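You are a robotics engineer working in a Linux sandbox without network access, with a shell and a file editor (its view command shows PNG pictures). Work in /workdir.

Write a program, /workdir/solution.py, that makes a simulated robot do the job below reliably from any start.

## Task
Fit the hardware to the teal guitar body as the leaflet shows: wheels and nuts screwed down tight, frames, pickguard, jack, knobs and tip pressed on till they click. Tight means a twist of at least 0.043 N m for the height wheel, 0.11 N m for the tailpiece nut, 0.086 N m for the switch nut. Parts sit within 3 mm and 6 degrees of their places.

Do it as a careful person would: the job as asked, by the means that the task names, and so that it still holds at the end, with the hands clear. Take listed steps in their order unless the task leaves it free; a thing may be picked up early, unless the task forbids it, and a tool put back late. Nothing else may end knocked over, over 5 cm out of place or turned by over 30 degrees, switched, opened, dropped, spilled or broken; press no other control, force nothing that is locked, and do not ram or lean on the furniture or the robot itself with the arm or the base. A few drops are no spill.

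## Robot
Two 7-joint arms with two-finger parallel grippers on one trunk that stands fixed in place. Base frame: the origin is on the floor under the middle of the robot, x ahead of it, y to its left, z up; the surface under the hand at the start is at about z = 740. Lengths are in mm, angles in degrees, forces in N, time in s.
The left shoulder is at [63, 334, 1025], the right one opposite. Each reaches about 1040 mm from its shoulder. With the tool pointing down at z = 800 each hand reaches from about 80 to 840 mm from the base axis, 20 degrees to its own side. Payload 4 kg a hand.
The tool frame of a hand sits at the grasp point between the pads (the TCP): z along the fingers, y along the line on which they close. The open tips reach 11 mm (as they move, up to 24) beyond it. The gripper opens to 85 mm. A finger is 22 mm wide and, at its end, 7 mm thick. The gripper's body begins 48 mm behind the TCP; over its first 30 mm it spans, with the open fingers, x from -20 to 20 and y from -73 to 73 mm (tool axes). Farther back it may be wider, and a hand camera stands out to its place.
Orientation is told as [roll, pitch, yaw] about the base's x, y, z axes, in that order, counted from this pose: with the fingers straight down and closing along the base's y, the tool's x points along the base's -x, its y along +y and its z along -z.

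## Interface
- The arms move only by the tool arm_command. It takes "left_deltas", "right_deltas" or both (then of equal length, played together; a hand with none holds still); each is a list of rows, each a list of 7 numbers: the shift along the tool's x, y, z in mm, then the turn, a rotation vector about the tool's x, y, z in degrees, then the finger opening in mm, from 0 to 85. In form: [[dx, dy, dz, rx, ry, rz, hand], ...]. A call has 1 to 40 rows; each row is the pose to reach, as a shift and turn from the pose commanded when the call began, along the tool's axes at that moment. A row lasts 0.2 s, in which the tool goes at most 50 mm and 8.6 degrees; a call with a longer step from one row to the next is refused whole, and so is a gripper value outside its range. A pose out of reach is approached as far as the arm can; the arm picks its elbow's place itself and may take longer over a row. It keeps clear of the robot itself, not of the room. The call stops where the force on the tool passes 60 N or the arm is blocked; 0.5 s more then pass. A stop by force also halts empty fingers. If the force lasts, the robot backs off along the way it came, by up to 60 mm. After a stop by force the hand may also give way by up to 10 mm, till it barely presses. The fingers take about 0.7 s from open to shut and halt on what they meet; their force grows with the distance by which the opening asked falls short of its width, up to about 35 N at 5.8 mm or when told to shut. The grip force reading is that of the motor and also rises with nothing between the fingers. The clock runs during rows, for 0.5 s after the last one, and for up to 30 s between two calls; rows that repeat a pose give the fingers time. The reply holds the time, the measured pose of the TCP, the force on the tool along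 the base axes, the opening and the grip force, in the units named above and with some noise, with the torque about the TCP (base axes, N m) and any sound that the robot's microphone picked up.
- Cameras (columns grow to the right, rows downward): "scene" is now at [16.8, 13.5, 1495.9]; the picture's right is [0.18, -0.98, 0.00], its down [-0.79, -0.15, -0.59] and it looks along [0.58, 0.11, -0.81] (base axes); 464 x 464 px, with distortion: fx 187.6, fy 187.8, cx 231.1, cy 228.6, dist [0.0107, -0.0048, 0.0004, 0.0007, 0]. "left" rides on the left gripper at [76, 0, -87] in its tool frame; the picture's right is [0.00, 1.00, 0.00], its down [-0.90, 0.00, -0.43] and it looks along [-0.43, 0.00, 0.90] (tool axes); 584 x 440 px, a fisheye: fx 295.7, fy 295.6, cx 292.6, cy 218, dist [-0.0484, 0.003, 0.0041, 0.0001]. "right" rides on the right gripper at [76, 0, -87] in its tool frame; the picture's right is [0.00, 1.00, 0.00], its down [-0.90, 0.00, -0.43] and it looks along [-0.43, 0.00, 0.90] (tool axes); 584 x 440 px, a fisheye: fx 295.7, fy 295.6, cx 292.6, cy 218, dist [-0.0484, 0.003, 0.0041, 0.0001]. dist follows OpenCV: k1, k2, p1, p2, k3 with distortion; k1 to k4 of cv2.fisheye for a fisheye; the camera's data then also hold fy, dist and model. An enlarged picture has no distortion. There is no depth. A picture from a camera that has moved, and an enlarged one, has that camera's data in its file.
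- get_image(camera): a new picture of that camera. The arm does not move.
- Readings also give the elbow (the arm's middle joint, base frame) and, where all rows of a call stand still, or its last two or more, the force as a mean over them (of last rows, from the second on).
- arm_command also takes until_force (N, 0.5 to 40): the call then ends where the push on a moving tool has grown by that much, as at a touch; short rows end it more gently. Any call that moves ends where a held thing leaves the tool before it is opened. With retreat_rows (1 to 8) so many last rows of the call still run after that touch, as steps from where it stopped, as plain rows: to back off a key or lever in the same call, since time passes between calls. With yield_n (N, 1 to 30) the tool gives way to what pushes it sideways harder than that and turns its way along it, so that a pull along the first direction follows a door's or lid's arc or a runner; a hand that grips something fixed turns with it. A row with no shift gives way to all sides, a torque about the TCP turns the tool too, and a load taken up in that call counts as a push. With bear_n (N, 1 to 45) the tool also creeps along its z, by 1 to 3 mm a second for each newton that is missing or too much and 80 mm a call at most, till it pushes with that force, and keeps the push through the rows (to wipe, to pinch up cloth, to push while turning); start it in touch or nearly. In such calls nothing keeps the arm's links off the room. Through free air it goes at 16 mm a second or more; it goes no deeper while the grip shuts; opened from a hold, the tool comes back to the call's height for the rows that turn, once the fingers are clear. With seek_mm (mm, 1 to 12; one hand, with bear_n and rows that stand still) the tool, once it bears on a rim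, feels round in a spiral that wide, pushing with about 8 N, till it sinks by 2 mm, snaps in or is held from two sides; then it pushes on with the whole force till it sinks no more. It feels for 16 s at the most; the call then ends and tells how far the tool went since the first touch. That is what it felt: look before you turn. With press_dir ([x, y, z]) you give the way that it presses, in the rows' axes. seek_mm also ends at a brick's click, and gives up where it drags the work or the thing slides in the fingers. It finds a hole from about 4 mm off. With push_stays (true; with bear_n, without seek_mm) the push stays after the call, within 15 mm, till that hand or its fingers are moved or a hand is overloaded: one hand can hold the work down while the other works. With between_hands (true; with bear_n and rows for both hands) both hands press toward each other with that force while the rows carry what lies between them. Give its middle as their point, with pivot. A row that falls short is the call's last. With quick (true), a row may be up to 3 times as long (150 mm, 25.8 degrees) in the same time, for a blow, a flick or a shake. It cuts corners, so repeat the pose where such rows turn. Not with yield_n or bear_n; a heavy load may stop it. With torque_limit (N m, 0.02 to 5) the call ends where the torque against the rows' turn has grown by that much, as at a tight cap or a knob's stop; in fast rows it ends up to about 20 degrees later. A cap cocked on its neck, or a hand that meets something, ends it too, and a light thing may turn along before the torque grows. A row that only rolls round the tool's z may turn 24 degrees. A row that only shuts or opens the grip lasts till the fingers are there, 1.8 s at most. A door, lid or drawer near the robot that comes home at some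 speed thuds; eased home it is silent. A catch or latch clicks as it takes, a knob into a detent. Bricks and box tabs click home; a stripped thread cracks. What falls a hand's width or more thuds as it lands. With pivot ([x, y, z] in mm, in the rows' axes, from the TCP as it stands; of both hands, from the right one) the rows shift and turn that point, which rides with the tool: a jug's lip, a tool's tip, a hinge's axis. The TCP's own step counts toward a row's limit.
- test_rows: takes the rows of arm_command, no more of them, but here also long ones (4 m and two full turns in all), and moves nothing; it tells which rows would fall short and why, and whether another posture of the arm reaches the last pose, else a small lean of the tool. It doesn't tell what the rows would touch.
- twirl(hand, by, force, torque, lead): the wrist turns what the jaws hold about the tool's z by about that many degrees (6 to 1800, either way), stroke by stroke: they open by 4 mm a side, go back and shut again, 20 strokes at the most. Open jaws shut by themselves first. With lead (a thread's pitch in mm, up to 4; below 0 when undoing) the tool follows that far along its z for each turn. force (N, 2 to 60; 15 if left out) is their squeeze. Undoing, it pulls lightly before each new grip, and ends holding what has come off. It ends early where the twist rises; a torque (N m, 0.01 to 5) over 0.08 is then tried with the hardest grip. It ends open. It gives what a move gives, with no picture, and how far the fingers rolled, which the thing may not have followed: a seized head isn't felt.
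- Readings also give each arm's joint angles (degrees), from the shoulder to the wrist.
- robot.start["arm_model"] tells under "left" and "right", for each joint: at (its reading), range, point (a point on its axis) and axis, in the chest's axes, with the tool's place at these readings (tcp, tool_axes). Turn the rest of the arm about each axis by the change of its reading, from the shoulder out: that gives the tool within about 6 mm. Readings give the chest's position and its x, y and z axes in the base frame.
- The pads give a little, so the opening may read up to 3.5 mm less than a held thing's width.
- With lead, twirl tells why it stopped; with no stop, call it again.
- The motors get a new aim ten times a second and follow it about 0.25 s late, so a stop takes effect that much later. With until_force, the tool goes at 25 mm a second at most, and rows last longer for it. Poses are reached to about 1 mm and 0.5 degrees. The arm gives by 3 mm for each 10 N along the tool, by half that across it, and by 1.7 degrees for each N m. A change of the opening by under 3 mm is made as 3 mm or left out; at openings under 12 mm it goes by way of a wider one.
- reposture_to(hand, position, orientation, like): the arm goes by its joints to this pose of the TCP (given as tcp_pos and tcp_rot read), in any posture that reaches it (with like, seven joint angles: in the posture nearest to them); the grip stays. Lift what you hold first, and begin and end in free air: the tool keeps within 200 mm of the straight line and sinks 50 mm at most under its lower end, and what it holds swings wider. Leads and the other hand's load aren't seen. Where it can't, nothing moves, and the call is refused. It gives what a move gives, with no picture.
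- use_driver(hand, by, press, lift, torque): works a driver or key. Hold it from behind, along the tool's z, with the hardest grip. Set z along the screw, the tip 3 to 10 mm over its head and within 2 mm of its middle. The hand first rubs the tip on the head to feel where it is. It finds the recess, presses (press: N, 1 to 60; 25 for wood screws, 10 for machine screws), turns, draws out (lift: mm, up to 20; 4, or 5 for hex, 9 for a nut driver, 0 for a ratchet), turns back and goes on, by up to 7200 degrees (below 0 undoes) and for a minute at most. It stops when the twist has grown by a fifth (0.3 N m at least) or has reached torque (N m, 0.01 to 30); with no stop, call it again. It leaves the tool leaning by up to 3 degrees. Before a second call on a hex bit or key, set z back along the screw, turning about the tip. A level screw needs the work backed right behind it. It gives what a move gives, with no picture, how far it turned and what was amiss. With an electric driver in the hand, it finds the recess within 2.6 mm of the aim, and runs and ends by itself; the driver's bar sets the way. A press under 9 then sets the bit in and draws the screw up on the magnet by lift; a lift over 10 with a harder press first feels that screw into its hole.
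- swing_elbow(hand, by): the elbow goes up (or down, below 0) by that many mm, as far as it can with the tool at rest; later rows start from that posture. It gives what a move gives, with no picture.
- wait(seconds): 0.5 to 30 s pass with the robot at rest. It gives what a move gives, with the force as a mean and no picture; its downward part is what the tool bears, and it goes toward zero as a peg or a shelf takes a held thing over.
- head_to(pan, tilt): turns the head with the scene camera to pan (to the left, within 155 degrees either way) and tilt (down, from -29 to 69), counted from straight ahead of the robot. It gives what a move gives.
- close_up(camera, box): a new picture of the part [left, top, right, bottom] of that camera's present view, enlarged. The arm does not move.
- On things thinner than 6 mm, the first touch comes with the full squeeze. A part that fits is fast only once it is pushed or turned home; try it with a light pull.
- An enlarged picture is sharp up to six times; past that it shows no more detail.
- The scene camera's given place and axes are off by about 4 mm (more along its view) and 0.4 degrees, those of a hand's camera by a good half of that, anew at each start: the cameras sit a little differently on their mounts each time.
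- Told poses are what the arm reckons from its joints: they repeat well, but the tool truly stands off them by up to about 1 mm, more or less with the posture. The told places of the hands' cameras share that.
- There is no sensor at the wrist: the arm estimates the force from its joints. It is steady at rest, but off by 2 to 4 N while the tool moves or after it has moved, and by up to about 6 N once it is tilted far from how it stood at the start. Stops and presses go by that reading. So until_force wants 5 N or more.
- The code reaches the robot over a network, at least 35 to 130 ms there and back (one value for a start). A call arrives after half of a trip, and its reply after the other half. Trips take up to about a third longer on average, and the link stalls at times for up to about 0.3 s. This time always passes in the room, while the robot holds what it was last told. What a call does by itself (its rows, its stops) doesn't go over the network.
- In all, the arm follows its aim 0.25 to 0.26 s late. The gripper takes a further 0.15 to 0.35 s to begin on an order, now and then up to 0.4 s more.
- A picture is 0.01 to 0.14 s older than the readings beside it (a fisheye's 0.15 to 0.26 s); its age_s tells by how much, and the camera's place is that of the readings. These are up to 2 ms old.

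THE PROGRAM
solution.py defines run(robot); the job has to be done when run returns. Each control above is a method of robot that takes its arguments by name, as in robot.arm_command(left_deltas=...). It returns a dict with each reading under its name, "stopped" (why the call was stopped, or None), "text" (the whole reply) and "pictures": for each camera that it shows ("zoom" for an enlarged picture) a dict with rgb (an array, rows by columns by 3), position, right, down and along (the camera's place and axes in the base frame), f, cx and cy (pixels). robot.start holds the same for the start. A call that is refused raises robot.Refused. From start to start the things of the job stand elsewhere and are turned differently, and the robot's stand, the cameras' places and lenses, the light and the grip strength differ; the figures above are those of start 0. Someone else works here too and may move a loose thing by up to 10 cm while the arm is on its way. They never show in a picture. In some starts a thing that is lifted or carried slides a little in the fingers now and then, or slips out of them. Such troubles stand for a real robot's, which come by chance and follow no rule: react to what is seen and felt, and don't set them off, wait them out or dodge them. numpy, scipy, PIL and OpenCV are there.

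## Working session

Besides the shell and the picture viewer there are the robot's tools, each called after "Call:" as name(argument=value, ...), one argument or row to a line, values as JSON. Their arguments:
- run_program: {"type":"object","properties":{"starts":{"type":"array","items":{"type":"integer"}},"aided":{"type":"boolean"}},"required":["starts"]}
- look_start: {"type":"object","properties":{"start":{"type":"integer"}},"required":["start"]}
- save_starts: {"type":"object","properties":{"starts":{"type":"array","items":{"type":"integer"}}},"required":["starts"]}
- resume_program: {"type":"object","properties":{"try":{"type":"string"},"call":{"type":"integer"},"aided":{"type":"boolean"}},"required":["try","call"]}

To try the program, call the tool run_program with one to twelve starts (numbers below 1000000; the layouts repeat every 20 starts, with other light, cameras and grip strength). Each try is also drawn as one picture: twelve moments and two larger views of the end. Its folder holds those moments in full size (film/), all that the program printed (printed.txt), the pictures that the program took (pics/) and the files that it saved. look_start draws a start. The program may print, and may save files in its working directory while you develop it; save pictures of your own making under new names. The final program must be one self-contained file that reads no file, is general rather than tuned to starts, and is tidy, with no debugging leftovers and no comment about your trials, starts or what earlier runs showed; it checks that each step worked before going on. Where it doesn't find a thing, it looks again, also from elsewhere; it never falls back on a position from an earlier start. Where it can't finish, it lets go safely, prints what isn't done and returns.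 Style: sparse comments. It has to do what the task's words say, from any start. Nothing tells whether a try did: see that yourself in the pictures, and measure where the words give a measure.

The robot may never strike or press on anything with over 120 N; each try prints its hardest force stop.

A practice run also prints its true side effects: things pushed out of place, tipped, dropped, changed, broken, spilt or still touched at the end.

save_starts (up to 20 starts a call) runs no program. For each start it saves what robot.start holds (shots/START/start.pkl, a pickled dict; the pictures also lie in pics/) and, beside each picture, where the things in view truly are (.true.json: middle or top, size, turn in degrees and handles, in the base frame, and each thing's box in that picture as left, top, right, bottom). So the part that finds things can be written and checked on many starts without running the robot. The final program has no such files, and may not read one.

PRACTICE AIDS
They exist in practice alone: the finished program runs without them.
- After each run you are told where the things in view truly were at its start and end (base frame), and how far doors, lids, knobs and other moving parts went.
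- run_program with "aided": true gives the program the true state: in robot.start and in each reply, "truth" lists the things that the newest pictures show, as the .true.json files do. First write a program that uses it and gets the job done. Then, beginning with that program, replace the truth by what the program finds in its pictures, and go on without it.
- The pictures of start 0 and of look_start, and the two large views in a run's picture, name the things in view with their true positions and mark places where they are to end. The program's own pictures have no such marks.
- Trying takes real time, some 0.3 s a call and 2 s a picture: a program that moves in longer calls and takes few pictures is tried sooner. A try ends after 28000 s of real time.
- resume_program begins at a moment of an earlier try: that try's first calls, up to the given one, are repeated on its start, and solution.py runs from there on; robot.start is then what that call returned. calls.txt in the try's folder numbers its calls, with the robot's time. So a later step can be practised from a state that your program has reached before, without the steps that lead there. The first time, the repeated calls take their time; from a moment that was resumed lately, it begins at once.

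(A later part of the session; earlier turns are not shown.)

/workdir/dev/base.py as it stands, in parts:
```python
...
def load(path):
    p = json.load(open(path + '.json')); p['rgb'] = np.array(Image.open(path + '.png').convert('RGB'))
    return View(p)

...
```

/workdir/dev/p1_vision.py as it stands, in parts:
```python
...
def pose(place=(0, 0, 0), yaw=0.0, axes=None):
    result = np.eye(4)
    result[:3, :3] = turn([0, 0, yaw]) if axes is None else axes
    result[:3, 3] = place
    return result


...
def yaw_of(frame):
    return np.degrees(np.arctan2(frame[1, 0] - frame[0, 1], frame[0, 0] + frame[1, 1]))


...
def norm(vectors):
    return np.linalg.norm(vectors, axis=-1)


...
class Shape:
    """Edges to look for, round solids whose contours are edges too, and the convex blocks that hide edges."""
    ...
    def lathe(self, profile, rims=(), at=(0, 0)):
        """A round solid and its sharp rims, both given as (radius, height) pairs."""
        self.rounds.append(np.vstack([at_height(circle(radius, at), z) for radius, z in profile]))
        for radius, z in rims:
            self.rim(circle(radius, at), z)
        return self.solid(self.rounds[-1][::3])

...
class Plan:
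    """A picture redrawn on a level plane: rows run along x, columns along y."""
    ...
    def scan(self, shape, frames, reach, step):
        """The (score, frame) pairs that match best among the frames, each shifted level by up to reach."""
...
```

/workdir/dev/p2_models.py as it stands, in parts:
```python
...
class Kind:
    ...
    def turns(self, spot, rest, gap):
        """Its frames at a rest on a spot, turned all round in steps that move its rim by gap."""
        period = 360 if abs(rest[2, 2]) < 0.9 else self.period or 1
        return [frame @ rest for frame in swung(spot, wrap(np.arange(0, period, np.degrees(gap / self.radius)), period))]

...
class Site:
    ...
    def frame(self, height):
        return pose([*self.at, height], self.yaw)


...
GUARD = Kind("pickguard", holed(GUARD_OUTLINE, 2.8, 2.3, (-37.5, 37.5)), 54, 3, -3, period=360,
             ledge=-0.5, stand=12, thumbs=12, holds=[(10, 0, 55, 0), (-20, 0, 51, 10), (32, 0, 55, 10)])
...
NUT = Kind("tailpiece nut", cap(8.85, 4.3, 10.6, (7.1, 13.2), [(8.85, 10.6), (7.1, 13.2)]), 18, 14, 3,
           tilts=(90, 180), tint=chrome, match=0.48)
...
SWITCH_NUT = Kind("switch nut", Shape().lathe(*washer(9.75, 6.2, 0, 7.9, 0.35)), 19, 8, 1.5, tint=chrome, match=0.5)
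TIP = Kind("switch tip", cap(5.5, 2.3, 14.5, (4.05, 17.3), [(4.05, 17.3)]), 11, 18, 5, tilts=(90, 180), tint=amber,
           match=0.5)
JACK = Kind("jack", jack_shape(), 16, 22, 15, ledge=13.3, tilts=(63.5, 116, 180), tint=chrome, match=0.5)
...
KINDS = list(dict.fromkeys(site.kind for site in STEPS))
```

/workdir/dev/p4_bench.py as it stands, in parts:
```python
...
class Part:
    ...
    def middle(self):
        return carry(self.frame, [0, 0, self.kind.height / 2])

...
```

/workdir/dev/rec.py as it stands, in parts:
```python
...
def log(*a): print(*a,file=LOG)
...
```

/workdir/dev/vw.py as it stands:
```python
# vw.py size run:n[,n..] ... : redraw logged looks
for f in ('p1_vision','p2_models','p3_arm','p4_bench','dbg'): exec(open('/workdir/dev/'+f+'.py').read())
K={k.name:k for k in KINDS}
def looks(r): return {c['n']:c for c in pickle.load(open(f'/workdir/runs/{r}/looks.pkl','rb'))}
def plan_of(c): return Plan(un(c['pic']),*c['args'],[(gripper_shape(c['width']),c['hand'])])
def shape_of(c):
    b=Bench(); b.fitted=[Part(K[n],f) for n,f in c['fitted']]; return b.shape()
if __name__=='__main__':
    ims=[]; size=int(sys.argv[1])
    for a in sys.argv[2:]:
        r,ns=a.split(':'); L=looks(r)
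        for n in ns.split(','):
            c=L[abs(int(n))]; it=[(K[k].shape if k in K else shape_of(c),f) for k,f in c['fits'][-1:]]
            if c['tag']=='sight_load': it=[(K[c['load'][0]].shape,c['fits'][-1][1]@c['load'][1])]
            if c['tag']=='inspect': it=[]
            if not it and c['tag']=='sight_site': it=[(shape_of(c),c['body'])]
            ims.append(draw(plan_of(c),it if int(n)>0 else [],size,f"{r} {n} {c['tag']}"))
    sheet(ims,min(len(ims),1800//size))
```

Call:
run_program(
  starts=[100,101,102,103,104,105,106,107,108,109],
  aided=true,
)

```text
start 100: the program ran to its end; ended at 117 s after 86 calls; force stops 0; side effects: none; picture: runs/026_start100/film.png
truly, at the start (base frame, mm): cream pickup middle [462.0, -229.0, 753.0], turned -96.0 degrees; black pickup middle [444.0, -316.0, 753.0], turned -84.0 degrees; guitar bridge middle [613.0, 358.0, 747.0], turned -91.0 degrees; tailpiece middle [621.0, 493.0, 748.0], turned 108.0 degrees; control plate middle [723.0, 450.0, 753.0], turned -79.0 degrees; switch ring middle [721.0, -400.0, 753.0], turned -97.0 degrees; pickup frame middle [642.0, -227.0, 744.0], turned -104.0 degrees; pickup frame middle [647.0, -310.0, 744.0], turned -99.0 degrees; height wheel middle [505.0, 376.0, 744.0], turned 58.0 degrees; tailpiece nut middle [435.0, 623.0, 747.0], turned -80.0 degrees; height wheel middle [765.0, 323.0, 744.0], turned 90.0 degrees; tailpiece nut middle [576.0, 557.0, 747.0], turned -78.0 degrees; gold dome knob middle [441.0, 389.0, 749.0], turned 102.0 degrees; gold dome knob middle [491.0, 487.0, 749.0], turned 94.0 degrees; gold dome knob middle [527.0, 561.0, 749.0], turned 73.0 degrees; gold dome knob middle [541.0, 327.0, 749.0], turned 147.0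 degrees
truly, at the end (base frame, mm): cream pickup middle [462.0, -229.0, 753.0], turned -96.0 degrees; black pickup middle [444.0, -316.0, 753.0], turned -84.0 degrees; guitar bridge middle [613.0, 358.0, 747.0], turned -91.0 degrees; tailpiece middle [621.0, 493.0, 748.0], turned 108.0 degrees; control plate middle [723.0, 450.0, 753.0], turned -79.0 degrees; switch ring middle [721.0, -400.0, 753.0], turned -97.0 degrees; pickup frame middle [642.0, -227.0, 744.0], turned -104.0 degrees; pickup frame middle [647.0, -310.0, 744.0], turned -99.0 degrees; height wheel middle [505.0, 376.0, 744.0], turned 58.0 degrees; tailpiece nut middle [435.0, 623.0, 747.0], turned -80.0 degrees; height wheel middle [765.0, 323.0, 744.0], turned 90.0 degrees; tailpiece nut middle [576.0, 557.0, 747.0], turned -78.0 degrees; gold dome knob middle [441.0, 389.0, 749.0], turned 102.0 degrees; gold dome knob middle [491.0, 487.0, 749.0], turned 94.0 degrees; gold dome knob middle [527.0, 561.0, 749.0], turned 73.0 degrees; gold dome knob middle [541.0, 327.0, 749.0], turned 147.0 degrees

start 101: the program ran to its end; ended at 152 s after 108 calls; force stops 0; side effects: none; picture: runs/026_start101/film.png
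truly, at the start (base frame, mm): cream pickup middle [383.0, -162.0, 753.0], turned 17.0 degrees; black pickup middle [422.0, -289.0, 753.0], turned 85.0 degrees; guitar bridge middle [397.0, 530.0, 747.0], turned 119.0 degrees; tailpiece middle [569.0, 462.0, 748.0], turned -4.0 degrees; control plate middle [641.0, 501.0, 753.0], turned -105.0 degrees; switch ring middle [765.0, -245.0, 753.0], turned -127.0 degrees; pickup frame middle [858.0, -148.0, 744.0], turned -109.0 degrees; pickup frame middle [553.0, -182.0, 744.0], turned -117.0 degrees; height wheel middle [384.0, 383.0, 744.0], turned -93.0 degrees; tailpiece nut middle [449.0, 612.0, 747.0], turned 21.0 degrees; height wheel middle [525.0, 458.0, 744.0], turned 136.0 degrees; tailpiece nut middle [446.0, 417.0, 747.0], turned -5.0 degrees; gold dome knob middle [352.0, 143.0, 749.0], turned 48.0 degrees; gold dome knob middle [738.0, 539.0, 749.0], turned -1.0 degrees; gold dome knob middle [508.0, 373.0, 749.0], turned -39.0 degrees; gold dome knob middle [496.0, 530.0, 749.0], turned -70.0 degrees
truly, at the end (base frame, mm): cream pickup middle [383.0, -162.0, 753.0], turned 17.0 degrees; black pickup middle [422.0, -289.0, 753.0], turned 85.0 degrees; guitar bridge middle [397.0, 530.0, 747.0], turned 119.0 degrees; tailpiece middle [569.0, 462.0, 748.0], turned -4.0 degrees; control plate middle [641.0, 501.0, 753.0], turned -105.0 degrees; switch ring middle [765.0, -245.0, 753.0], turned -127.0 degrees; pickup frame middle [858.0, -148.0, 744.0], turned -109.0 degrees; pickup frame middle [553.0, -182.0, 744.0], turned -117.0 degrees; height wheel middle [384.0, 383.0, 744.0], turned -93.0 degrees; tailpiece nut middle [449.0, 612.0, 747.0], turned 21.0 degrees; height wheel middle [525.0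, 458.0, 744.0], turned 136.0 degrees; tailpiece nut middle [446.0, 417.0, 747.0], turned -5.0 degrees; gold dome knob middle [352.0, 143.0, 749.0], turned 48.0 degrees; gold dome knob middle [738.0, 539.0, 749.0], turned -1.0 degrees; gold dome knob middle [508.0, 373.0, 749.0], turned -39.0 degrees; gold dome knob middle [496.0, 530.0, 749.0], turned -70.0 degrees

start 102: the program ran to its end; ended at 110 s after 87 calls; force stops 0; side effects: none; picture: runs/026_start102/film.png
truly, at the start (base frame, mm): cream pickup middle [394.0, -153.0, 753.0], turned 103.0 degrees; black pickup middle [314.0, -163.0, 753.0], turned 163.0 degrees; guitar bridge middle [427.0, 664.0, 747.0], turned 69.0 degrees; tailpiece middle [454.0, 434.0, 748.0], turned -89.0 degrees; control plate middle [623.0, 504.0, 753.0], turned -79.0 degrees; switch ring middle [652.0, -286.0, 753.0], turned -58.0 degrees; pickup frame middle [542.0, -153.0, 744.0], turned 168.0 degrees; pickup frame middle [502.0, -285.0, 744.0], turned -168.0 degrees; height wheel middle [388.0, 532.0, 744.0], turned 175.0 degrees; tailpiece nut middle [826.0, 481.0, 747.0], turned -49.0 degrees; height wheel middle [332.0, 560.0, 744.0], turned -41.0 degrees; tailpiece nut middle [343.0, 495.0, 747.0], turned -35.0 degrees; gold dome knob middle [556.0, 632.0, 749.0], turned 133.0 degrees; gold dome knob middle [307.0, 333.0, 749.0], turned -11.0 degrees; gold dome knob middle [422.0, 479.0, 749.0], turned 112.0 degrees; gold dome knob middle [484.0, 593.0, 749.0], turned 31.0 degrees
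truly, at the end (base frame, mm): cream pickup middle [394.0, -153.0, 753.0], turned 103.0 degrees; black pickup middle [314.0, -163.0, 753.0], turned 163.0 degrees; guitar bridge middle [427.0, 664.0, 747.0], turned 69.0 degrees; tailpiece middle [454.0, 434.0, 748.0], turned -89.0 degrees; control plate middle [623.0, 504.0, 753.0], turned -79.0 degrees; switch ring middle [652.0, -286.0, 753.0], turned -58.0 degrees; pickup frame middle [542.0, -153.0, 744.0], turned 168.0 degrees; pickup frame middle [502.0, -285.0, 744.0], turned -168.0 degrees; height wheel middle [388.0, 532.0, 744.0], turned 175.0 degrees; tailpiece nut middle [826.0, 481.0, 747.0], turned -49.0 degrees; height wheel middle [332.0, 560.0, 744.0], turned -41.0 degrees; tailpiece nut middle [343.0, 495.0, 747.0], turned -35.0 degrees; gold dome knob middle [556.0, 632.0, 749.0], turned 133.0 degrees; gold dome knob middle [307.0, 333.0, 749.0], turned -11.0 degrees; gold dome knob middle [422.0, 479.0, 749.0], turned 112.0 degrees; gold dome knob middle [484.0, 593.0, 749.0], turned 31.0 degrees

start 103: the program ran to its end; ended at 108 s after 88 calls; force stops 0; side effects: none; picture: runs/026_start103/film.png
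truly, at the start (base frame, mm): cream pickup middle [480.0, -395.0, 753.0], turned 135.0 degrees; black pickup middle [337.0, -293.0, 753.0], turned 63.0 degrees; guitar bridge middle [374.0, 490.0, 747.0], turned 69.0 degrees; tailpiece middle [418.0, 352.0, 748.0], turned 79.0 degrees; control plate middle [581.0, 397.0, 753.0], turned -93.0 degrees; switch ring middle [560.0, -380.0, 753.0], turned -78.0 degrees; pickup frame middle [461.0, -233.0, 744.0], turned -78.0 degrees; pickup frame middle [445.0, -315.0, 744.0], turned -96.0 degrees; height wheel middle [315.0, 572.0, 744.0], turned -128.0 degrees; tailpiece nut middle [514.0, 595.0, 747.0], turned -146.0 degrees; height wheel middle [258.0, 483.0, 744.0], turned -81.0 degrees; tailpiece nut middle [512.0, 341.0, 747.0], turned 155.0 degrees; gold dome knob middle [295.0, 334.0, 749.0], turned 122.0 degrees; gold dome knob middle [482.0, 539.0, 749.0], turned 152.0 degrees; gold dome knob middle [293.0, 619.0, 749.0], turned 76.0 degrees; gold dome knob middle [515.0, 424.0, 749.0], turned 103.0 degrees
truly, at the end (base frame, mm): cream pickup middle [480.0, -395.0, 753.0], turned 135.0 degrees; black pickup middle [337.0, -293.0, 753.0], turned 63.0 degrees; guitar bridge middle [374.0, 490.0, 747.0], turned 69.0 degrees; tailpiece middle [418.0, 352.0, 748.0], turned 79.0 degrees; control plate middle [581.0, 397.0, 753.0], turned -93.0 degrees; switch ring middle [560.0, -380.0, 753.0], turned -78.0 degrees; pickup frame middle [461.0, -233.0, 744.0], turned -78.0 degrees; pickup frame middle [445.0, -315.0, 744.0], turned -96.0 degrees; height wheel middle [315.0, 572.0, 744.0], turned -128.0 degrees; tailpiece nut middle [514.0, 595.0, 747.0], turned -146.0 degrees; height wheel middle [258.0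, 483.0, 744.0], turned -81.0 degrees; tailpiece nut middle [512.0, 341.0, 747.0], turned 155.0 degrees; gold dome knob middle [295.0, 334.0, 749.0], turned 122.0 degrees; gold dome knob middle [482.0, 539.0, 749.0], turned 152.0 degrees; gold dome knob middle [293.0, 619.0, 749.0], turned 76.0 degrees; gold dome knob middle [515.0, 424.0, 749.0], turned 103.0 degrees

start 104: the program ran to its end; ended at 118 s after 92 calls; force stops 0; side effects: none; picture: runs/026_start104/film.png
truly, at the start (base frame, mm): cream pickup middle [534.0, -241.0, 753.0], turned -105.0 degrees; black pickup middle [352.0, -306.0, 753.0], turned -90.0 degrees; guitar bridge middle [756.0, 437.0, 747.0], turned -98.0 degrees; tailpiece middle [514.0, 571.0, 748.0], turned 143.0 degrees; control plate middle [616.0, 451.0, 753.0], turned -92.0 degrees; switch ring middle [667.0, -321.0, 753.0], turned -68.0 degrees; pickup frame middle [399.0, -214.0, 744.0], turned 123.0 degrees; pickup frame middle [821.0, -224.0, 744.0], turned -73.0 degrees; height wheel middle [717.0, 386.0, 744.0], turned -73.0 degrees; tailpiece nut middle [347.0, 629.0, 747.0], turned 163.0 degrees; height wheel middle [541.0, 425.0, 744.0], turned -157.0 degrees; tailpiece nut middle [519.0, 487.0, 747.0], turned 101.0 degrees; gold dome knob middle [396.0, 487.0, 749.0], turned 138.0 degrees; gold dome knob middle [422.0, 578.0, 749.0], turned -155.0 degrees; gold dome knob middle [459.0, 404.0, 749.0], turned 133.0 degrees; gold dome knob middle [367.0, 440.0, 749.0], turned 96.0 degrees
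truly, at the end (base frame, mm): cream pickup middle [534.0, -241.0, 753.0], turned -105.0 degrees; black pickup middle [352.0, -306.0, 753.0], turned -90.0 degrees; guitar bridge middle [756.0, 437.0, 747.0], turned -98.0 degrees; tailpiece middle [514.0, 571.0, 748.0], turned 143.0 degrees; control plate middle [616.0, 451.0, 753.0], turned -92.0 degrees; switch ring middle [667.0, -321.0, 753.0], turned -68.0 degrees; pickup frame middle [399.0, -214.0, 744.0], turned 123.0 degrees; pickup frame middle [821.0, -224.0, 744.0], turned -73.0 degrees; height wheel middle [717.0, 386.0, 744.0], turned -73.0 degrees; tailpiece nut middle [347.0, 629.0, 747.0], turned 163.0 degrees; height wheel middle [541.0, 425.0, 744.0], turned -157.0 degrees; tailpiece nut middle [519.0, 487.0, 747.0], turned 101.0 degrees; gold dome knob middle [396.0, 487.0, 749.0], turned 138.0 degrees; gold dome knob middle [422.0, 578.0, 749.0], turned -155.0 degrees; gold dome knob middle [459.0, 404.0, 749.0], turned 133.0 degrees; gold dome knob middle [367.0, 440.0, 749.0], turned 96.0 degrees

start 105: the program ran to its end; ended at 119 s after 89 calls; force stops 0; side effects: none; picture: runs/026_start105/film.png
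truly, at the start (base frame, mm): cream pickup middle [522.0, -189.0, 753.0], turned -27.0 degrees; black pickup middle [378.0, -188.0, 753.0], turned 128.0 degrees; guitar bridge middle [399.0, 473.0, 747.0], turned 173.0 degrees; tailpiece middle [440.0, 637.0, 748.0], turned 73.0 degrees; control plate middle [576.0, 449.0, 753.0], turned -92.0 degrees; switch ring middle [675.0, -328.0, 753.0], turned -81.0 degrees; pickup frame middle [748.0, -273.0, 744.0], turned -15.0 degrees; pickup frame middle [505.0, -315.0, 744.0], turned 100.0 degrees; height wheel middle [456.0, 579.0, 744.0], turned -81.0 degrees; tailpiece nut middle [745.0, 527.0, 747.0], turned -82.0 degrees; height wheel middle [637.0, 392.0, 744.0], turned 98.0 degrees; tailpiece nut middle [455.0, 423.0, 747.0], turned 141.0 degrees; gold dome knob middle [706.0, 328.0, 749.0], turned 173.0 degrees; gold dome knob middle [507.0, 507.0, 749.0], turned 55.0 degrees; gold dome knob middle [463.0, 511.0, 749.0], turned -89.0 degrees; gold dome knob middle [351.0, 480.0, 749.0], turned 44.0 degrees
truly, at the end (base frame, mm): cream pickup middle [522.0, -189.0, 753.0], turned -27.0 degrees; black pickup middle [378.0, -188.0, 753.0], turned 128.0 degrees; guitar bridge middle [399.0, 473.0, 747.0], turned 173.0 degrees; tailpiece middle [440.0, 637.0, 748.0], turned 73.0 degrees; control plate middle [576.0, 449.0, 753.0], turned -92.0 degrees; switch ring middle [675.0, -328.0, 753.0], turned -81.0 degrees; pickup frame middle [748.0, -273.0, 744.0], turned -15.0 degrees; pickup frame middle [505.0, -315.0, 744.0], turned 100.0 degrees; height wheel middle [456.0, 579.0, 744.0], turned -81.0 degrees; tailpiece nut middle [745.0, 527.0, 747.0], turned -82.0 degrees; height wheel middle [637.0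, 392.0, 744.0], turned 98.0 degrees; tailpiece nut middle [455.0, 423.0, 747.0], turned 141.0 degrees; gold dome knob middle [706.0, 328.0, 749.0], turned 173.0 degrees; gold dome knob middle [507.0, 507.0, 749.0], turned 55.0 degrees; gold dome knob middle [463.0, 511.0, 749.0], turned -89.0 degrees; gold dome knob middle [351.0, 480.0, 749.0], turned 44.0 degrees

start 106: the program ran to its end; ended at 117 s after 89 calls; force stops 0; side effects: none; picture: runs/026_start106/film.png
truly, at the start (base frame, mm): cream pickup middle [460.0, -331.0, 753.0], turned -85.0 degrees; black pickup middle [467.0, -446.0, 753.0], turned -86.0 degrees; guitar bridge middle [653.0, 434.0, 747.0], turned -150.0 degrees; tailpiece middle [556.0, 354.0, 748.0], turned 63.0 degrees; control plate middle [723.0, 296.0, 753.0], turned -90.0 degrees; switch ring middle [708.0, -491.0, 753.0], turned -111.0 degrees; pickup frame middle [636.0, -341.0, 744.0], turned -32.0 degrees; pickup frame middle [612.0, -464.0, 744.0], turned -155.0 degrees; height wheel middle [534.0, 236.0, 744.0], turned -16.0 degrees; tailpiece nut middle [429.0, 513.0, 747.0], turned -76.0 degrees; height wheel middle [788.0, 230.0, 744.0], turned -175.0 degrees; tailpiece nut middle [418.0, 362.0, 747.0], turned 172.0 degrees; gold dome knob middle [646.0, 258.0, 749.0], turned 43.0 degrees; gold dome knob middle [526.0, 438.0, 749.0], turned -3.0 degrees; gold dome knob middle [464.0, 292.0, 749.0], turned -54.0 degrees; gold dome knob middle [424.0, 408.0, 749.0], turned 15.0 degrees
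truly, at the end (base frame, mm): cream pickup middle [460.0, -331.0, 753.0], turned -85.0 degrees; black pickup middle [467.0, -446.0, 753.0], turned -86.0 degrees; guitar bridge middle [653.0, 434.0, 747.0], turned -150.0 degrees; tailpiece middle [556.0, 354.0, 748.0], turned 63.0 degrees; control plate middle [723.0, 296.0, 753.0], turned -90.0 degrees; switch ring middle [708.0, -491.0, 753.0], turned -111.0 degrees; pickup frame middle [636.0, -341.0, 744.0], turned -32.0 degrees; pickup frame middle [612.0, -464.0, 744.0], turned -155.0 degrees; height wheel middle [534.0, 236.0, 744.0], turned -16.0 degrees; tailpiece nut middle [429.0, 513.0, 747.0], turned -76.0 degrees; height wheel middle [788.0, 230.0, 744.0], turned -175.0 degrees; tailpiece nut middle [418.0, 362.0, 747.0], turned 172.0 degrees; gold dome knob middle [646.0, 258.0, 749.0], turned 43.0 degrees; gold dome knob middle [526.0, 438.0, 749.0], turned -3.0 degrees; gold dome knob middle [464.0, 292.0, 749.0], turned -54.0 degrees; gold dome knob middle [424.0, 408.0, 749.0], turned 15.0 degrees

start 107: the program ran to its end; ended at 123 s after 90 calls; force stops 0; side effects: none; picture: runs/026_start107/film.png
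truly, at the start (base frame, mm): cream pickup middle [543.0, -270.0, 753.0], turned -90.0 degrees; black pickup middle [418.0, -351.0, 753.0], turned -173.0 degrees; guitar bridge middle [637.0, 395.0, 747.0], turned -57.0 degrees; tailpiece middle [647.0, 493.0, 748.0], turned -16.0 degrees; control plate middle [748.0, 386.0, 753.0], turned -102.0 degrees; switch ring middle [718.0, -422.0, 753.0], turned -76.0 degrees; pickup frame middle [849.0, -385.0, 744.0], turned 12.0 degrees; pickup frame middle [573.0, -404.0, 744.0], turned 94.0 degrees; height wheel middle [436.0, 310.0, 744.0], turned 50.0 degrees; tailpiece nut middle [506.0, 466.0, 747.0], turned 33.0 degrees; height wheel middle [511.0, 510.0, 744.0], turned -153.0 degrees; tailpiece nut middle [573.0, 503.0, 747.0], turned -166.0 degrees; gold dome knob middle [479.0, 381.0, 749.0], turned -29.0 degrees; gold dome knob middle [403.0, 258.0, 749.0], turned 60.0 degrees; gold dome knob middle [662.0, 295.0, 749.0], turned -88.0 degrees; gold dome knob middle [557.0, 315.0, 749.0], turned -134.0 degrees
truly, at the end (base frame, mm): cream pickup middle [543.0, -270.0, 753.0], turned -90.0 degrees; black pickup middle [418.0, -351.0, 753.0], turned -173.0 degrees; guitar bridge middle [637.0, 395.0, 747.0], turned -57.0 degrees; tailpiece middle [647.0, 493.0, 748.0], turned -16.0 degrees; control plate middle [748.0, 386.0, 753.0], turned -102.0 degrees; switch ring middle [718.0, -422.0, 753.0], turned -76.0 degrees; pickup frame middle [849.0, -385.0, 744.0], turned 12.0 degrees; pickup frame middle [573.0, -404.0, 744.0], turned 94.0 degrees; height wheel middle [436.0, 310.0, 744.0], turned 50.0 degrees; tailpiece nut middle [506.0, 466.0, 747.0], turned 33.0 degrees; height wheel middle [511.0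, 510.0, 744.0], turned -153.0 degrees; tailpiece nut middle [573.0, 503.0, 747.0], turned -166.0 degrees; gold dome knob middle [479.0, 381.0, 749.0], turned -29.0 degrees; gold dome knob middle [403.0, 258.0, 749.0], turned 60.0 degrees; gold dome knob middle [662.0, 295.0, 749.0], turned -88.0 degrees; gold dome knob middle [557.0, 315.0, 749.0], turned -134.0 degrees

start 108: the program ran to its end; ended at 119 s after 90 calls; force stops 0; side effects: none; picture: runs/026_start108/film.png
truly, at the start (base frame, mm): cream pickup middle [465.0, -269.0, 753.0], turned -175.0 degrees; black pickup middle [399.0, -387.0, 753.0], turned -114.0 degrees; guitar bridge middle [686.0, 513.0, 747.0], turned -126.0 degrees; tailpiece middle [506.0, 328.0, 748.0], turned 0.0 degrees; control plate middle [778.0, 293.0, 753.0], turned -94.0 degrees; switch ring middle [742.0, -410.0, 753.0], turned -65.0 degrees; pickup frame middle [553.0, -289.0, 744.0], turned -92.0 degrees; pickup frame middle [516.0, -387.0, 744.0], turned -87.0 degrees; height wheel middle [580.0, 360.0, 744.0], turned -113.0 degrees; tailpiece nut middle [498.0, 500.0, 747.0], turned -36.0 degrees; height wheel middle [409.0, 576.0, 744.0], turned -171.0 degrees; tailpiece nut middle [429.0, 400.0, 747.0], turned -179.0 degrees; gold dome knob middle [480.0, 428.0, 749.0], turned -90.0 degrees; gold dome knob middle [445.0, 315.0, 749.0], turned 175.0 degrees; gold dome knob middle [597.0, 405.0, 749.0], turned -109.0 degrees; gold dome knob middle [374.0, 283.0, 749.0], turned -149.0 degrees
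truly, at the end (base frame, mm): cream pickup middle [465.0, -269.0, 753.0], turned -175.0 degrees; black pickup middle [399.0, -387.0, 753.0], turned -114.0 degrees; guitar bridge middle [686.0, 513.0, 747.0], turned -126.0 degrees; tailpiece middle [506.0, 328.0, 748.0], turned 0.0 degrees; control plate middle [778.0, 293.0, 753.0], turned -94.0 degrees; switch ring middle [742.0, -410.0, 753.0], turned -65.0 degrees; pickup frame middle [553.0, -289.0, 744.0], turned -92.0 degrees; pickup frame middle [516.0, -387.0, 744.0], turned -87.0 degrees; height wheel middle [580.0, 360.0, 744.0], turned -113.0 degrees; tailpiece nut middle [498.0, 500.0, 747.0], turned -36.0 degrees; height wheel middle [409.0, 576.0, 744.0], turned -171.0 degrees; tailpiece nut middle [429.0, 400.0, 747.0], turned -179.0 degrees; gold dome knob middle [480.0, 428.0, 749.0], turned -90.0 degrees; gold dome knob middle [445.0, 315.0, 749.0], turned 175.0 degrees; gold dome knob middle [597.0, 405.0, 749.0], turned -109.0 degrees; gold dome knob middle [374.0, 283.0, 749.0], turned -149.0 degrees

start 109: the program ran to its end; ended at 117 s after 83 calls; force stops 0; side effects: none; picture: runs/026_start109/film.png
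truly, at the start (base frame, mm): cream pickup middle [415.0, -266.0, 753.0], turned -179.0 degrees; black pickup middle [344.0, -254.0, 753.0], turned -176.0 degrees; guitar bridge middle [480.0, 604.0, 747.0], turned -7.0 degrees; tailpiece middle [357.0, 528.0, 748.0], turned -85.0 degrees; control plate middle [621.0, 502.0, 753.0], turned -60.0 degrees; switch ring middle [712.0, -207.0, 753.0], turned -109.0 degrees; pickup frame middle [490.0, -162.0, 744.0], turned -87.0 degrees; pickup frame middle [521.0, -246.0, 744.0], turned -60.0 degrees; height wheel middle [535.0, 591.0, 744.0], turned 116.0 degrees; tailpiece nut middle [486.0, 531.0, 747.0], turned -169.0 degrees; height wheel middle [363.0, 476.0, 744.0], turned -100.0 degrees; tailpiece nut middle [354.0, 438.0, 747.0], turned 107.0 degrees; gold dome knob middle [710.0, 544.0, 749.0], turned -86.0 degrees; gold dome knob middle [528.0, 407.0, 749.0], turned 31.0 degrees; gold dome knob middle [445.0, 454.0, 749.0], turned -117.0 degrees; gold dome knob middle [401.0, 428.0, 749.0], turned -146.0 degrees
truly, at the end (base frame, mm): cream pickup middle [415.0, -266.0, 753.0], turned -179.0 degrees; black pickup middle [344.0, -254.0, 753.0], turned -176.0 degrees; guitar bridge middle [480.0, 604.0, 747.0], turned -7.0 degrees; tailpiece middle [357.0, 528.0, 748.0], turned -85.0 degrees; control plate middle [621.0, 502.0, 753.0], turned -60.0 degrees; switch ring middle [712.0, -207.0, 753.0], turned -109.0 degrees; pickup frame middle [490.0, -162.0, 744.0], turned -87.0 degrees; pickup frame middle [521.0, -246.0, 744.0], turned -60.0 degrees; height wheel middle [535.0, 591.0, 744.0], turned 116.0 degrees; tailpiece nut middle [486.0, 531.0, 747.0], turned -169.0 degrees; height wheel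 middle [363.0, 476.0, 744.0], turned -100.0 degrees; tailpiece nut middle [354.0, 438.0, 747.0], turned 107.0 degrees; gold dome knob middle [710.0, 544.0, 749.0], turned -86.0 degrees; gold dome knob middle [528.0, 407.0, 749.0], turned 31.0 degrees; gold dome knob middle [445.0, 454.0, 749.0], turned -117.0 degrees; gold dome knob middle [401.0, 428.0, 749.0], turned -146.0 degrees
```

```bash
cd /workdir/dev; for d in ../runs/026*; do echo $(basename $d) $(tail -1 $d/log.txt) sweeps $(grep -c '^> scout' $d/log.txt) refuted $(grep -c 'EXAM.*None' $d/log.txt); done; cat > st.py <<'E'
import os,sys,glob
os.chdir('/workdir/dev')
for f in ('p1_vision','p2_models','p3_arm','p4_bench','p5_job','dbg'): exec(compile(open(f+'.py').read(),f+'.py','exec'))
class Upk(pickle.Unpickler):
    def persistent_load(s,p):
        k=[k for k in KINDS if k.name==p[1]][0]
        return k if p[0]=='kind' else Part(k,np.array(p[2]))
def state(d): return Upk(open(sorted(glob.glob(d+'/state*.pkl'),key=lambda f:int(f.split('state')[-1][:-4]))[0],'rb')).load()
E
cat > /tmp/r.py <<'E'
exec(open('/workdir/dev/st.py').read())
T=pickle.load(open('truth0.pkl','rb'))
for d in sorted(glob.glob('../runs/026*')):
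    b,arms=state(d); n=int(d.split('start')[1])%20
    err=[min(norm(p.middle()[:2]-t['centre'][:2]) for p in b['loose'] if p.kind is NAMES[t['name']]) for t in T[n]]
    print(n,f'maxerr {max(err):.1f}',[(p.kind.name[-5:],p.frame[:2,3].round().tolist(),round(norm(p.frame[:2,3]-arms[0]['shoulder'][:2])))+((round(yaw_of(p.frame)),) if p.kind is GUARD else ()) for p in b['loose'] if p.kind in(GUARD,JACK,TIP,SWITCH_NUT)])
E
python3 /tmp/r.py
```

```text
026_start100 real 214.15789818763733 fitted 0 missing [] sweeps 6 refuted 23
026_start101 real 285.2143852710724 fitted 0 missing [] sweeps 11 refuted 30
026_start102 real 230.97715282440186 fitted 0 missing [] sweeps 6 refuted 24
026_start103 real 215.3635733127594 fitted 0 missing [] sweeps 6 refuted 27
026_start104 real 239.05520844459534 fitted 0 missing [] sweeps 6 refuted 27
026_start105 real 245.68221044540405 fitted 0 missing [] sweeps 6 refuted 27
026_start106 real 231.90821361541748 fitted 0 missing [] sweeps 6 refuted 26
026_start107 real 245.20409560203552 fitted 0 missing [] sweeps 6 refuted 26
026_start108 real 239.08125257492065 fitted 0 missing [] sweeps 6 refuted 27
026_start109 real 235.5745632648468 fitted 0 missing [] sweeps 6 refuted 22
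0 maxerr 2.4 [('jack', [638.0, -406.0], 583), ('h nut', [496.0, -377.0], 439), ('guard', [828.0, -212.0], 777, 59), ('h tip', [740.0, -309.0], 680)]
1 maxerr 1.6 [('h nut', [461.0, -182.0], 427), ('jack', [592.0, -314.0], 532), ('h tip', [439.0, -242.0], 389), ('guard', [670.0, -213.0], 621, 93)]
2 maxerr 2.4 [('jack', [409.0, -246.0], 359), ('h tip', [569.0, -256.0], 514), ('guard', [671.0, -176.0], 630, 81), ('h nut', [642.0, -88.0], 630)]
3 maxerr 390.6 [('jack', [280.0, -411.0], 234), ('h tip', [258.0, -330.0], 198), ('guard', [673.0, -254.0], 617, 103), ('h nut', [580.0, -297.0], 521)]
4 maxerr 1.7 [('jack', [483.0, -302.0], 424), ('h nut', [536.0, -305.0], 477), ('guard', [627.0, -216.0], 578, 90), ('h tip', [731.0, -130.0], 700)]
5 maxerr 3.5 [('jack', [421.0, -278.0], 364), ('h nut', [358.0, -312.0], 298), ('h tip', [415.0, -361.0], 356), ('guard', [624.0, -208.0], 577, 90)]
6 maxerr 1.3 [('jack', [514.0, -383.0], 457), ('h nut', [547.0, -308.0], 488), ('h tip', [539.0, -499.0], 508), ('guard', [747.0, -375.0], 688, 96)]
7 maxerr 2.3 [('h nut', [650.0, -289.0], 592), ('jack', [649.0, -399.0], 593), ('h tip', [431.0, -482.0], 401), ('guard', [738.0, -304.0], 678, 89)]
8 maxerr 1.3 [('jack', [366.0, -465.0], 335), ('h tip', [551.0, -448.0], 505), ('guard', [657.0, -321.0], 597, 100), ('h nut', [735.0, -477.0], 690)]
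9 maxerr 1.5 [('jack', [529.0, -322.0], 469), ('h nut', [334.0, -320.0], 274), ('h tip', [460.0, -329.0], 400), ('guard', [623.0, -210.0], 576, 90)]
```

```bash
cd /workdir/dev; grep -E 'LOOK|EXAM|^> scout' ../runs/026_start103/log.txt | grep -B1 -E 'EXAM.*-> [a-z]|scout' | grep -v '^--' | sed 's/  */ /g; s/EXAM .*->/->/' | tr -d '\n' | sed 's/LOOK/\n/g' | cut -c1-140; echo; grep -E 'EXAM.*None' -B1 ../runs/026_start101/log.txt | grep -E 'LOOK' | cut -c8-60 | tr '\n' '|'
```

```text
 
 21 overlook_body other:0.73 fit 0.74 [448.08 83.76 787. ] [-0. -0. 0.14]> scout right [ 364.09 -316.45 740. ] 150 200 0.5 [60s] 
 31 examine picme:0.78 fit 0.66 tone [-0.15 0.36 0.3 ] -> pickup frame[ 460.7 -232.4 740. ] 
 32 examine picme:0.79 fit 0.80 tone [-0.21 0.37 0.3 ] -> pickup frame[ 444.1 -314.1 740. ] 
 35 examine picup:0.82 fit 0.87 tone [0.55 0.17 0.2 ] -> pickup[ 479.3 -394.2 740. ] 
 36 examine picup:0.84 fit 0.67 tone [-0.46 0.11 0.03] -> pickup[ 336.3 -292.4 740. ] 
 37 examine jacck:0.75 heiel:0.62 fit 0.56 tone [0.15 0.13 0.02] -> jack[ 279.9 -410.9 740. ] 
 38 examine swiip:0.76 heiel:0.35 fit 0.72 tone [-0.42 0.76 1.05] -> switch tip[ 258.4 -330.1 740. ]> scout right [ 664.09 -315.69 740. ] 15
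 44 examine picrd:0.83 fit 0.69 tone [0.13 0.31 0.06] -> pickguard[ 672.7 -253.5 752. ] 
 48 examine swing:0.86 swiip:0.51 fit 0.78 tone [0.55 0.17 0.19] -> switch ring[ 559.7 -380.1 752. ] 
 49 examine swiut:0.80 taiut:0.65 fit 0.82 tone [0.47 0.11 0.06] -> switch nut[ 580. -296.9 739.8]> scout right [663.08 84.3 740. ] 150 200 
 58 examine swiip:0.58 taiut:0.57 fit 0.40 tone [-0.72 0.1 0.08] -> tailpiece nut[743.2 278.7 740. ] 
 59 examine knoob:0.51 taiut:0.50 fit 0.27 tone [-0.44 -0.01 0.08] -> tailpiece nut[739.8 262.5 740. ]> scout right [363.08 83.55 740. ] 150
 76 examine taice:0.66 fit 0.52 tone [ 0.64 -0.03 -0.02] -> tailpiece[418. 352.7 740. ] 
 77 examine brige:0.88 fit 0.62 tone [0.6 0. 0. ] -> bridge[374.1 490.5 740. ] 
 78 examine knoob:0.70 taiut:0.62 fit 0.76 tone [-0.62 0.44 0.83] -> knob[481.5 539.4 740. ] 
 79 examine knoob:0.74 taiut:0.60 fit 0.79 tone [-0.5 0.46 0.81] -> knob[293. 619.8 740. ] 
 80 examine knoob:0.71 heiel:0.62 fit 0.80 tone [-0.63 0.44 0.83] -> knob[514.7 424.6 740. ] 
 81 examine knoob:0.73 taiut:0.63 fit 0.71 tone [-0.55 0.34 0.8 ] -> knob[294.5 334.4 740. ] 
 82 examine heiel:0.76 taiut:0.63 fit 0.75 tone [-0.35 0.45 0.8 ] -> height wheel[257.6 483.5 739.8] 
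 83 examine heiel:0.81 taiut:0.65 fit 0.91 tone [-0.16 0.37 0.8 ] -> height wheel[314.3 573.3 739.8]> scout left [662.07 484.3 740. ] 150 20
 87 examine conte:0.90 fit 0.84 tone [0.5 0.08 0.16] -> control plate[581.3 397.7 752. ]

25 examine conte:0.42|26 examine conte:0.34|27 examine picrd:0.43|28 examine picrd:0.41|29 examine taice:0.28|30 examine taice:0.29|32 examine picme:0.20|33 examine brige:0.39|34 examine brige:0.19|43 examine conte:0.40|44 examine conte:0.33|46 examine taice:0.38|47 examine taice:0.32|49 examine brige:0.30|50 examine brige:0.26|56 examine conte:0.32|57 examine conte:0.35|61 examine conte:0.42|62 examine conte:0.40|63 examine taice:0.27|64 examine taice:0.20|65 examine brige:0.33|70 examine conte:0.33|71 examine conte:0.34|78 examine taiut:0.47 swiip:0.39|79 examine taiut:0.47 swiip:0.44|89 examine swiip:0.29 taiut:0.26|90 examine swiip:0.37 knoob:0.30|94 examine knoob:0.28 swing:0.27|95 examine swing:0.25 knoob:0.24|
```

```bash
cd /workdir/dev; python3 vw.py 300 026_start103:58,59 026_start101:-78,-79; cat > sc.py <<'E'
# accepted examine scores per kind
import sys,re,glob,numpy as np
res={}
for d in sorted(sum((glob.glob(f'/workdir/runs/{r}*') for r in sys.argv[1:]),[])):
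    look=None; ctx=''
    for l in open(d+'/log.txt'):
        if l.startswith('> '): ctx=l.split()[1]
        if 'LOOK' in l: look=l
        m=re.search(r'EXAM.*-> ([a-z ]+)\[.*\](/\d+)?',l)
        if m:
            k=m[1]; s=re.search(k[:3]+k[-2:]+r':(\S+)',look); f=re.search(r'fit (\S+)',look)
            res.setdefault((k+(m[2] or ''),ctx),[]).append((float(s[1]) if s else 0,float(f[1])))
for k,v in sorted(res.items()): v=np.array(v); print(k,len(v),'score',np.sort(v[:,0])[:4],np.median(v[:,0]).round(2),'support',np.sort(v[:,1])[:4])
E
python3 sc.py 026
```

```text
('bridge', 'scout') 10 score [0.76 0.8  0.8  0.81] 0.84 support [0.55 0.57 0.57 0.62]
('control plate', 'scout') 10 score [0.88 0.89 0.89 0.89] 0.9 support [0.77 0.82 0.83 0.83]
('height wheel', 'scout') 20 score [0.72 0.74 0.76 0.78] 0.82 support [0.72 0.75 0.8  0.81]
('jack', 'scout') 10 score [0.56 0.65 0.7  0.71] 0.76 support [0.49 0.54 0.54 0.54]
('knob', 'scout') 40 score [0.66 0.67 0.68 0.68] 0.71 support [0.49 0.49 0.51 0.52]
('pickguard', 'scout') 10 score [0.81 0.83 0.83 0.83] 0.84 support [0.67 0.69 0.7  0.71]
('pickup', 'scout') 20 score [0.76 0.79 0.79 0.79] 0.81 support [0.67 0.68 0.73 0.77]
('pickup frame', 'scout') 20 score [0.74 0.75 0.75 0.77] 0.78 support [0.6  0.63 0.65 0.66]
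('switch nut', 'scout') 10 score [0.62 0.7  0.71 0.73] 0.76 support [0.69 0.72 0.74 0.75]
('switch ring', 'scout') 10 score [0.85 0.85 0.85 0.85] 0.86 support [0.63 0.65 0.68 0.72]
('switch tip', 'scout') 10 score [0.72 0.72 0.73 0.73] 0.75 support [0.56 0.61 0.61 0.66]
('tailpiece', 'scout') 12 score [0.49 0.51 0.65 0.66] 0.68 support [0.42 0.42 0.5  0.51]
('tailpiece nut', 'scout') 20 score [0.48 0.49 0.49 0.5 ] 0.54 support [0.27 0.28 0.31 0.31]
```

View /workdir/pics/t.png

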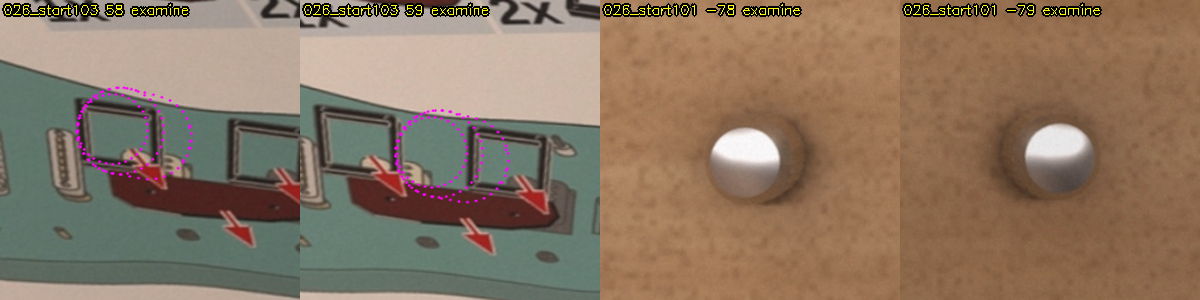

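```bash
cd /workdir/dev; python3 sc.py 023 022 021 | grep -E "bridge|tailpiece'|pickup|plate|guard|ring" | cut -c1-150; cat > nt.py <<'E'
import sys,glob,time
__name__='x'
exec(open('/workdir/dev/vw.py').read()); cv2.setNumThreads(1)
T=pickle.load(open('truth0.pkl','rb'))
prof=[(8.35,0),(8.85,.5),(8.85,10.6),(7.1,13.2)]; C=(7.1,13.2)
V={'now':NUT.shape,'a':Shape().lathe(prof,[(4.3,0),prof[0],C]),'b':Shape().lathe(prof,[(4.3,0),prof[0],C,C]),'c':Shape().lathe(prof,[(4.3,0),C,C]),'d':Shape().lathe(prof,[(4.3,0),prof[0],C,C,C])}
res={}
def ev(tag,pl,frames,own=None):
    o=[pl.scan(s,frames,6,0.56)[0][0] for s in V.values()]
    res.setdefault(tag,[]).append(np.array(o)-(own or 0))
for d in sorted(glob.glob('../runs/026*')+glob.glob('../runs/023*')):
    r=d.split('/')[-1]; n=int(r.split('start')[1])%20
    nuts=[t['centre'][:2] for t in T[n] if t['name']=='tailpiece nut']
    for c in looks(r).values():
        if c['tag']!='examine' or c['args'][2]>32: continue
        mid=c['args'][1]; far='far' if norm(c['args'][0][:3,3]-mid)>260 else 'near'
        best=max(c['scores'],key=lambda x:x[1])
        if min(norm(mid[:2]-q) for q in nuts)<5 and 'taiut' in [a[:3]+a[-2:] for a,_ in c['scores']]: ev('nut '+far,plan_of(c),[pose([*mid[:2],740])])
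        elif best[0] in('jack','switch nut') and best[1]>0.6 and c['fits']:
            pl=plan_of(c); f=c['fits'][-1][1]; ev(best[0]+' '+far,pl,[f],pl.scan(K[best[0]].shape,[f],3,.56)[0][0])
for r in ('0','7'):
    for c in pickle.load(open(f'/workdir/runs/025_start{r}/out.pkl','rb')):
        if c['kind']=='tailpiece nut':
            pl=Plan(un(c['pic']),c['cam'],c['mid'],31,0.11)
            for i,rest in enumerate(NUT.rests): ev(f'lying as {i}',pl,NUT.turns(pose([*c['mid'][:2],740]),rest,1.2))
print(list(V))
for k,v in sorted(res.items()): v=np.array(v); print(k,len(v),'min',v.min(0),'med',np.median(v,0),'max',v.max(0))
print(np.array(res['lying as 1'])-np.maximum(res['lying as 0'],res['lying as 2']))
E
python3 nt.py
```

```text
('bridge', 'pick') 14 score [0.79 0.81 0.82 0.82] 0.82 support [0.48 0.52 0.54 0.55]
('bridge', 'scout') 17 score [0.74 0.74 0.79 0.8 ] 0.82 support [0.47 0.59 0.59 0.61]
('control plate', 'pick') 13 score [0.86 0.86 0.86 0.87] 0.88 support [0.63 0.71 0.75 0.76]
('control plate', 'scout') 15 score [0.88 0.88 0.88 0.89] 0.89 support [0.77 0.81 0.81 0.88]
('pickguard', 'pick') 12 score [0.71 0.74 0.77 0.77] 0.78 support [0.69 0.72 0.78 0.78]
('pickguard', 'scout') 15 score [0.8  0.82 0.83 0.83] 0.84 support [0.66 0.72 0.75 0.75]
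('pickup', 'pick') 23 score [0.76 0.77 0.78 0.78] 0.81 support [0.59 0.63 0.64 0.71]
('pickup', 'scout') 30 score [0.77 0.78 0.78 0.79] 0.8 support [0.61 0.67 0.69 0.72]
('pickup frame', 'pick') 25 score [0.69 0.71 0.71 0.72] 0.77 support [0.63 0.66 0.66 0.69]
('pickup frame', 'scout') 30 score [0.73 0.76 0.76 0.76] 0.79 support [0.54 0.61 0.63 0.63]
('switch ring', 'pick') 13 score [0.8  0.81 0.81 0.81] 0.81 support [0.6  0.6  0.65 0.65]
('switch ring', 'scout') 15 score [0.79 0.83 0.84 0.84] 0.84 support [0.28 0.3  0.31 0.32]
('tailpiece', 'pick') 13 score [0.68 0.69 0.69 0.7 ] 0.73 support [0.41 0.44 0.46 0.46]
('tailpiece', 'scout') 17 score [0.48 0.51 0.62 0.64] 0.66 support [0.25 0.27 0.45 0.47]
['now', 'a', 'b', 'c', 'd']
jack far 17 min [-0.25 -0.28 -0.25 -0.25 -0.24] med [-0.21 -0.24 -0.21 -0.21 -0.18] max [-0.14 -0.14 -0.12 -0.12 -0.11]
jack near 10 min [-0.27 -0.3  -0.29 -0.29 -0.29] med [-0.22 -0.25 -0.26 -0.26 -0.26] max [-0.16 -0.21 -0.23 -0.23 -0.22]
lying as 0 8 min [0.34 0.36 0.33 0.35 0.34] med [0.37 0.39 0.41 0.39 0.42] max [0.44 0.47 0.51 0.51 0.54]
lying as 1 8 min [0.45 0.44 0.45 0.5  0.49] med [0.53 0.53 0.51 0.55 0.51] max [0.64 0.62 0.62 0.68 0.62]
lying as 2 8 min [0.31 0.3  0.32 0.33 0.32] med [0.35 0.35 0.35 0.4  0.38] max [0.42 0.41 0.45 0.52 0.49]
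nut far 36 min [0.46 0.48 0.54 0.54 0.57] med [0.52 0.55 0.62 0.62 0.66] max [0.65 0.66 0.71 0.71 0.74]
nut near 16 min [0.51 0.51 0.57 0.57 0.6 ] med [0.57 0.57 0.63 0.63 0.66] max [0.64 0.63 0.67 0.67 0.7 ]
switch nut far 19 min [-0.19 -0.17 -0.21 -0.21 -0.2 ] med [-0.15 -0.12 -0.15 -0.15 -0.15] max [0. 0. 0. 0. 0.]
switch nut near 8 min [-0.23 -0.24 -0.27 -0.27 -0.28] med [-0.22 -0.22 -0.24 -0.24 -0.26] max [-0.2  -0.19 -0.22 -0.22 -0.22]
[[ 0.09  0.08  0.04  0.09  0.03]
 [ 0.08  0.05 -0.04  0.04 -0.04]
 [ 0.2   0.18  0.2   0.16  0.18]
 [ 0.18  0.12  0.12  0.04  0.08]
 [ 0.11  0.08  0.04  0.11  0.07]
 [ 0.13  0.14  0.09  0.08  0.06]
 [ 0.14  0.08  0.09  0.03  0.05]
 [ 0.31  0.26  0.27  0.25  0.23]]
```

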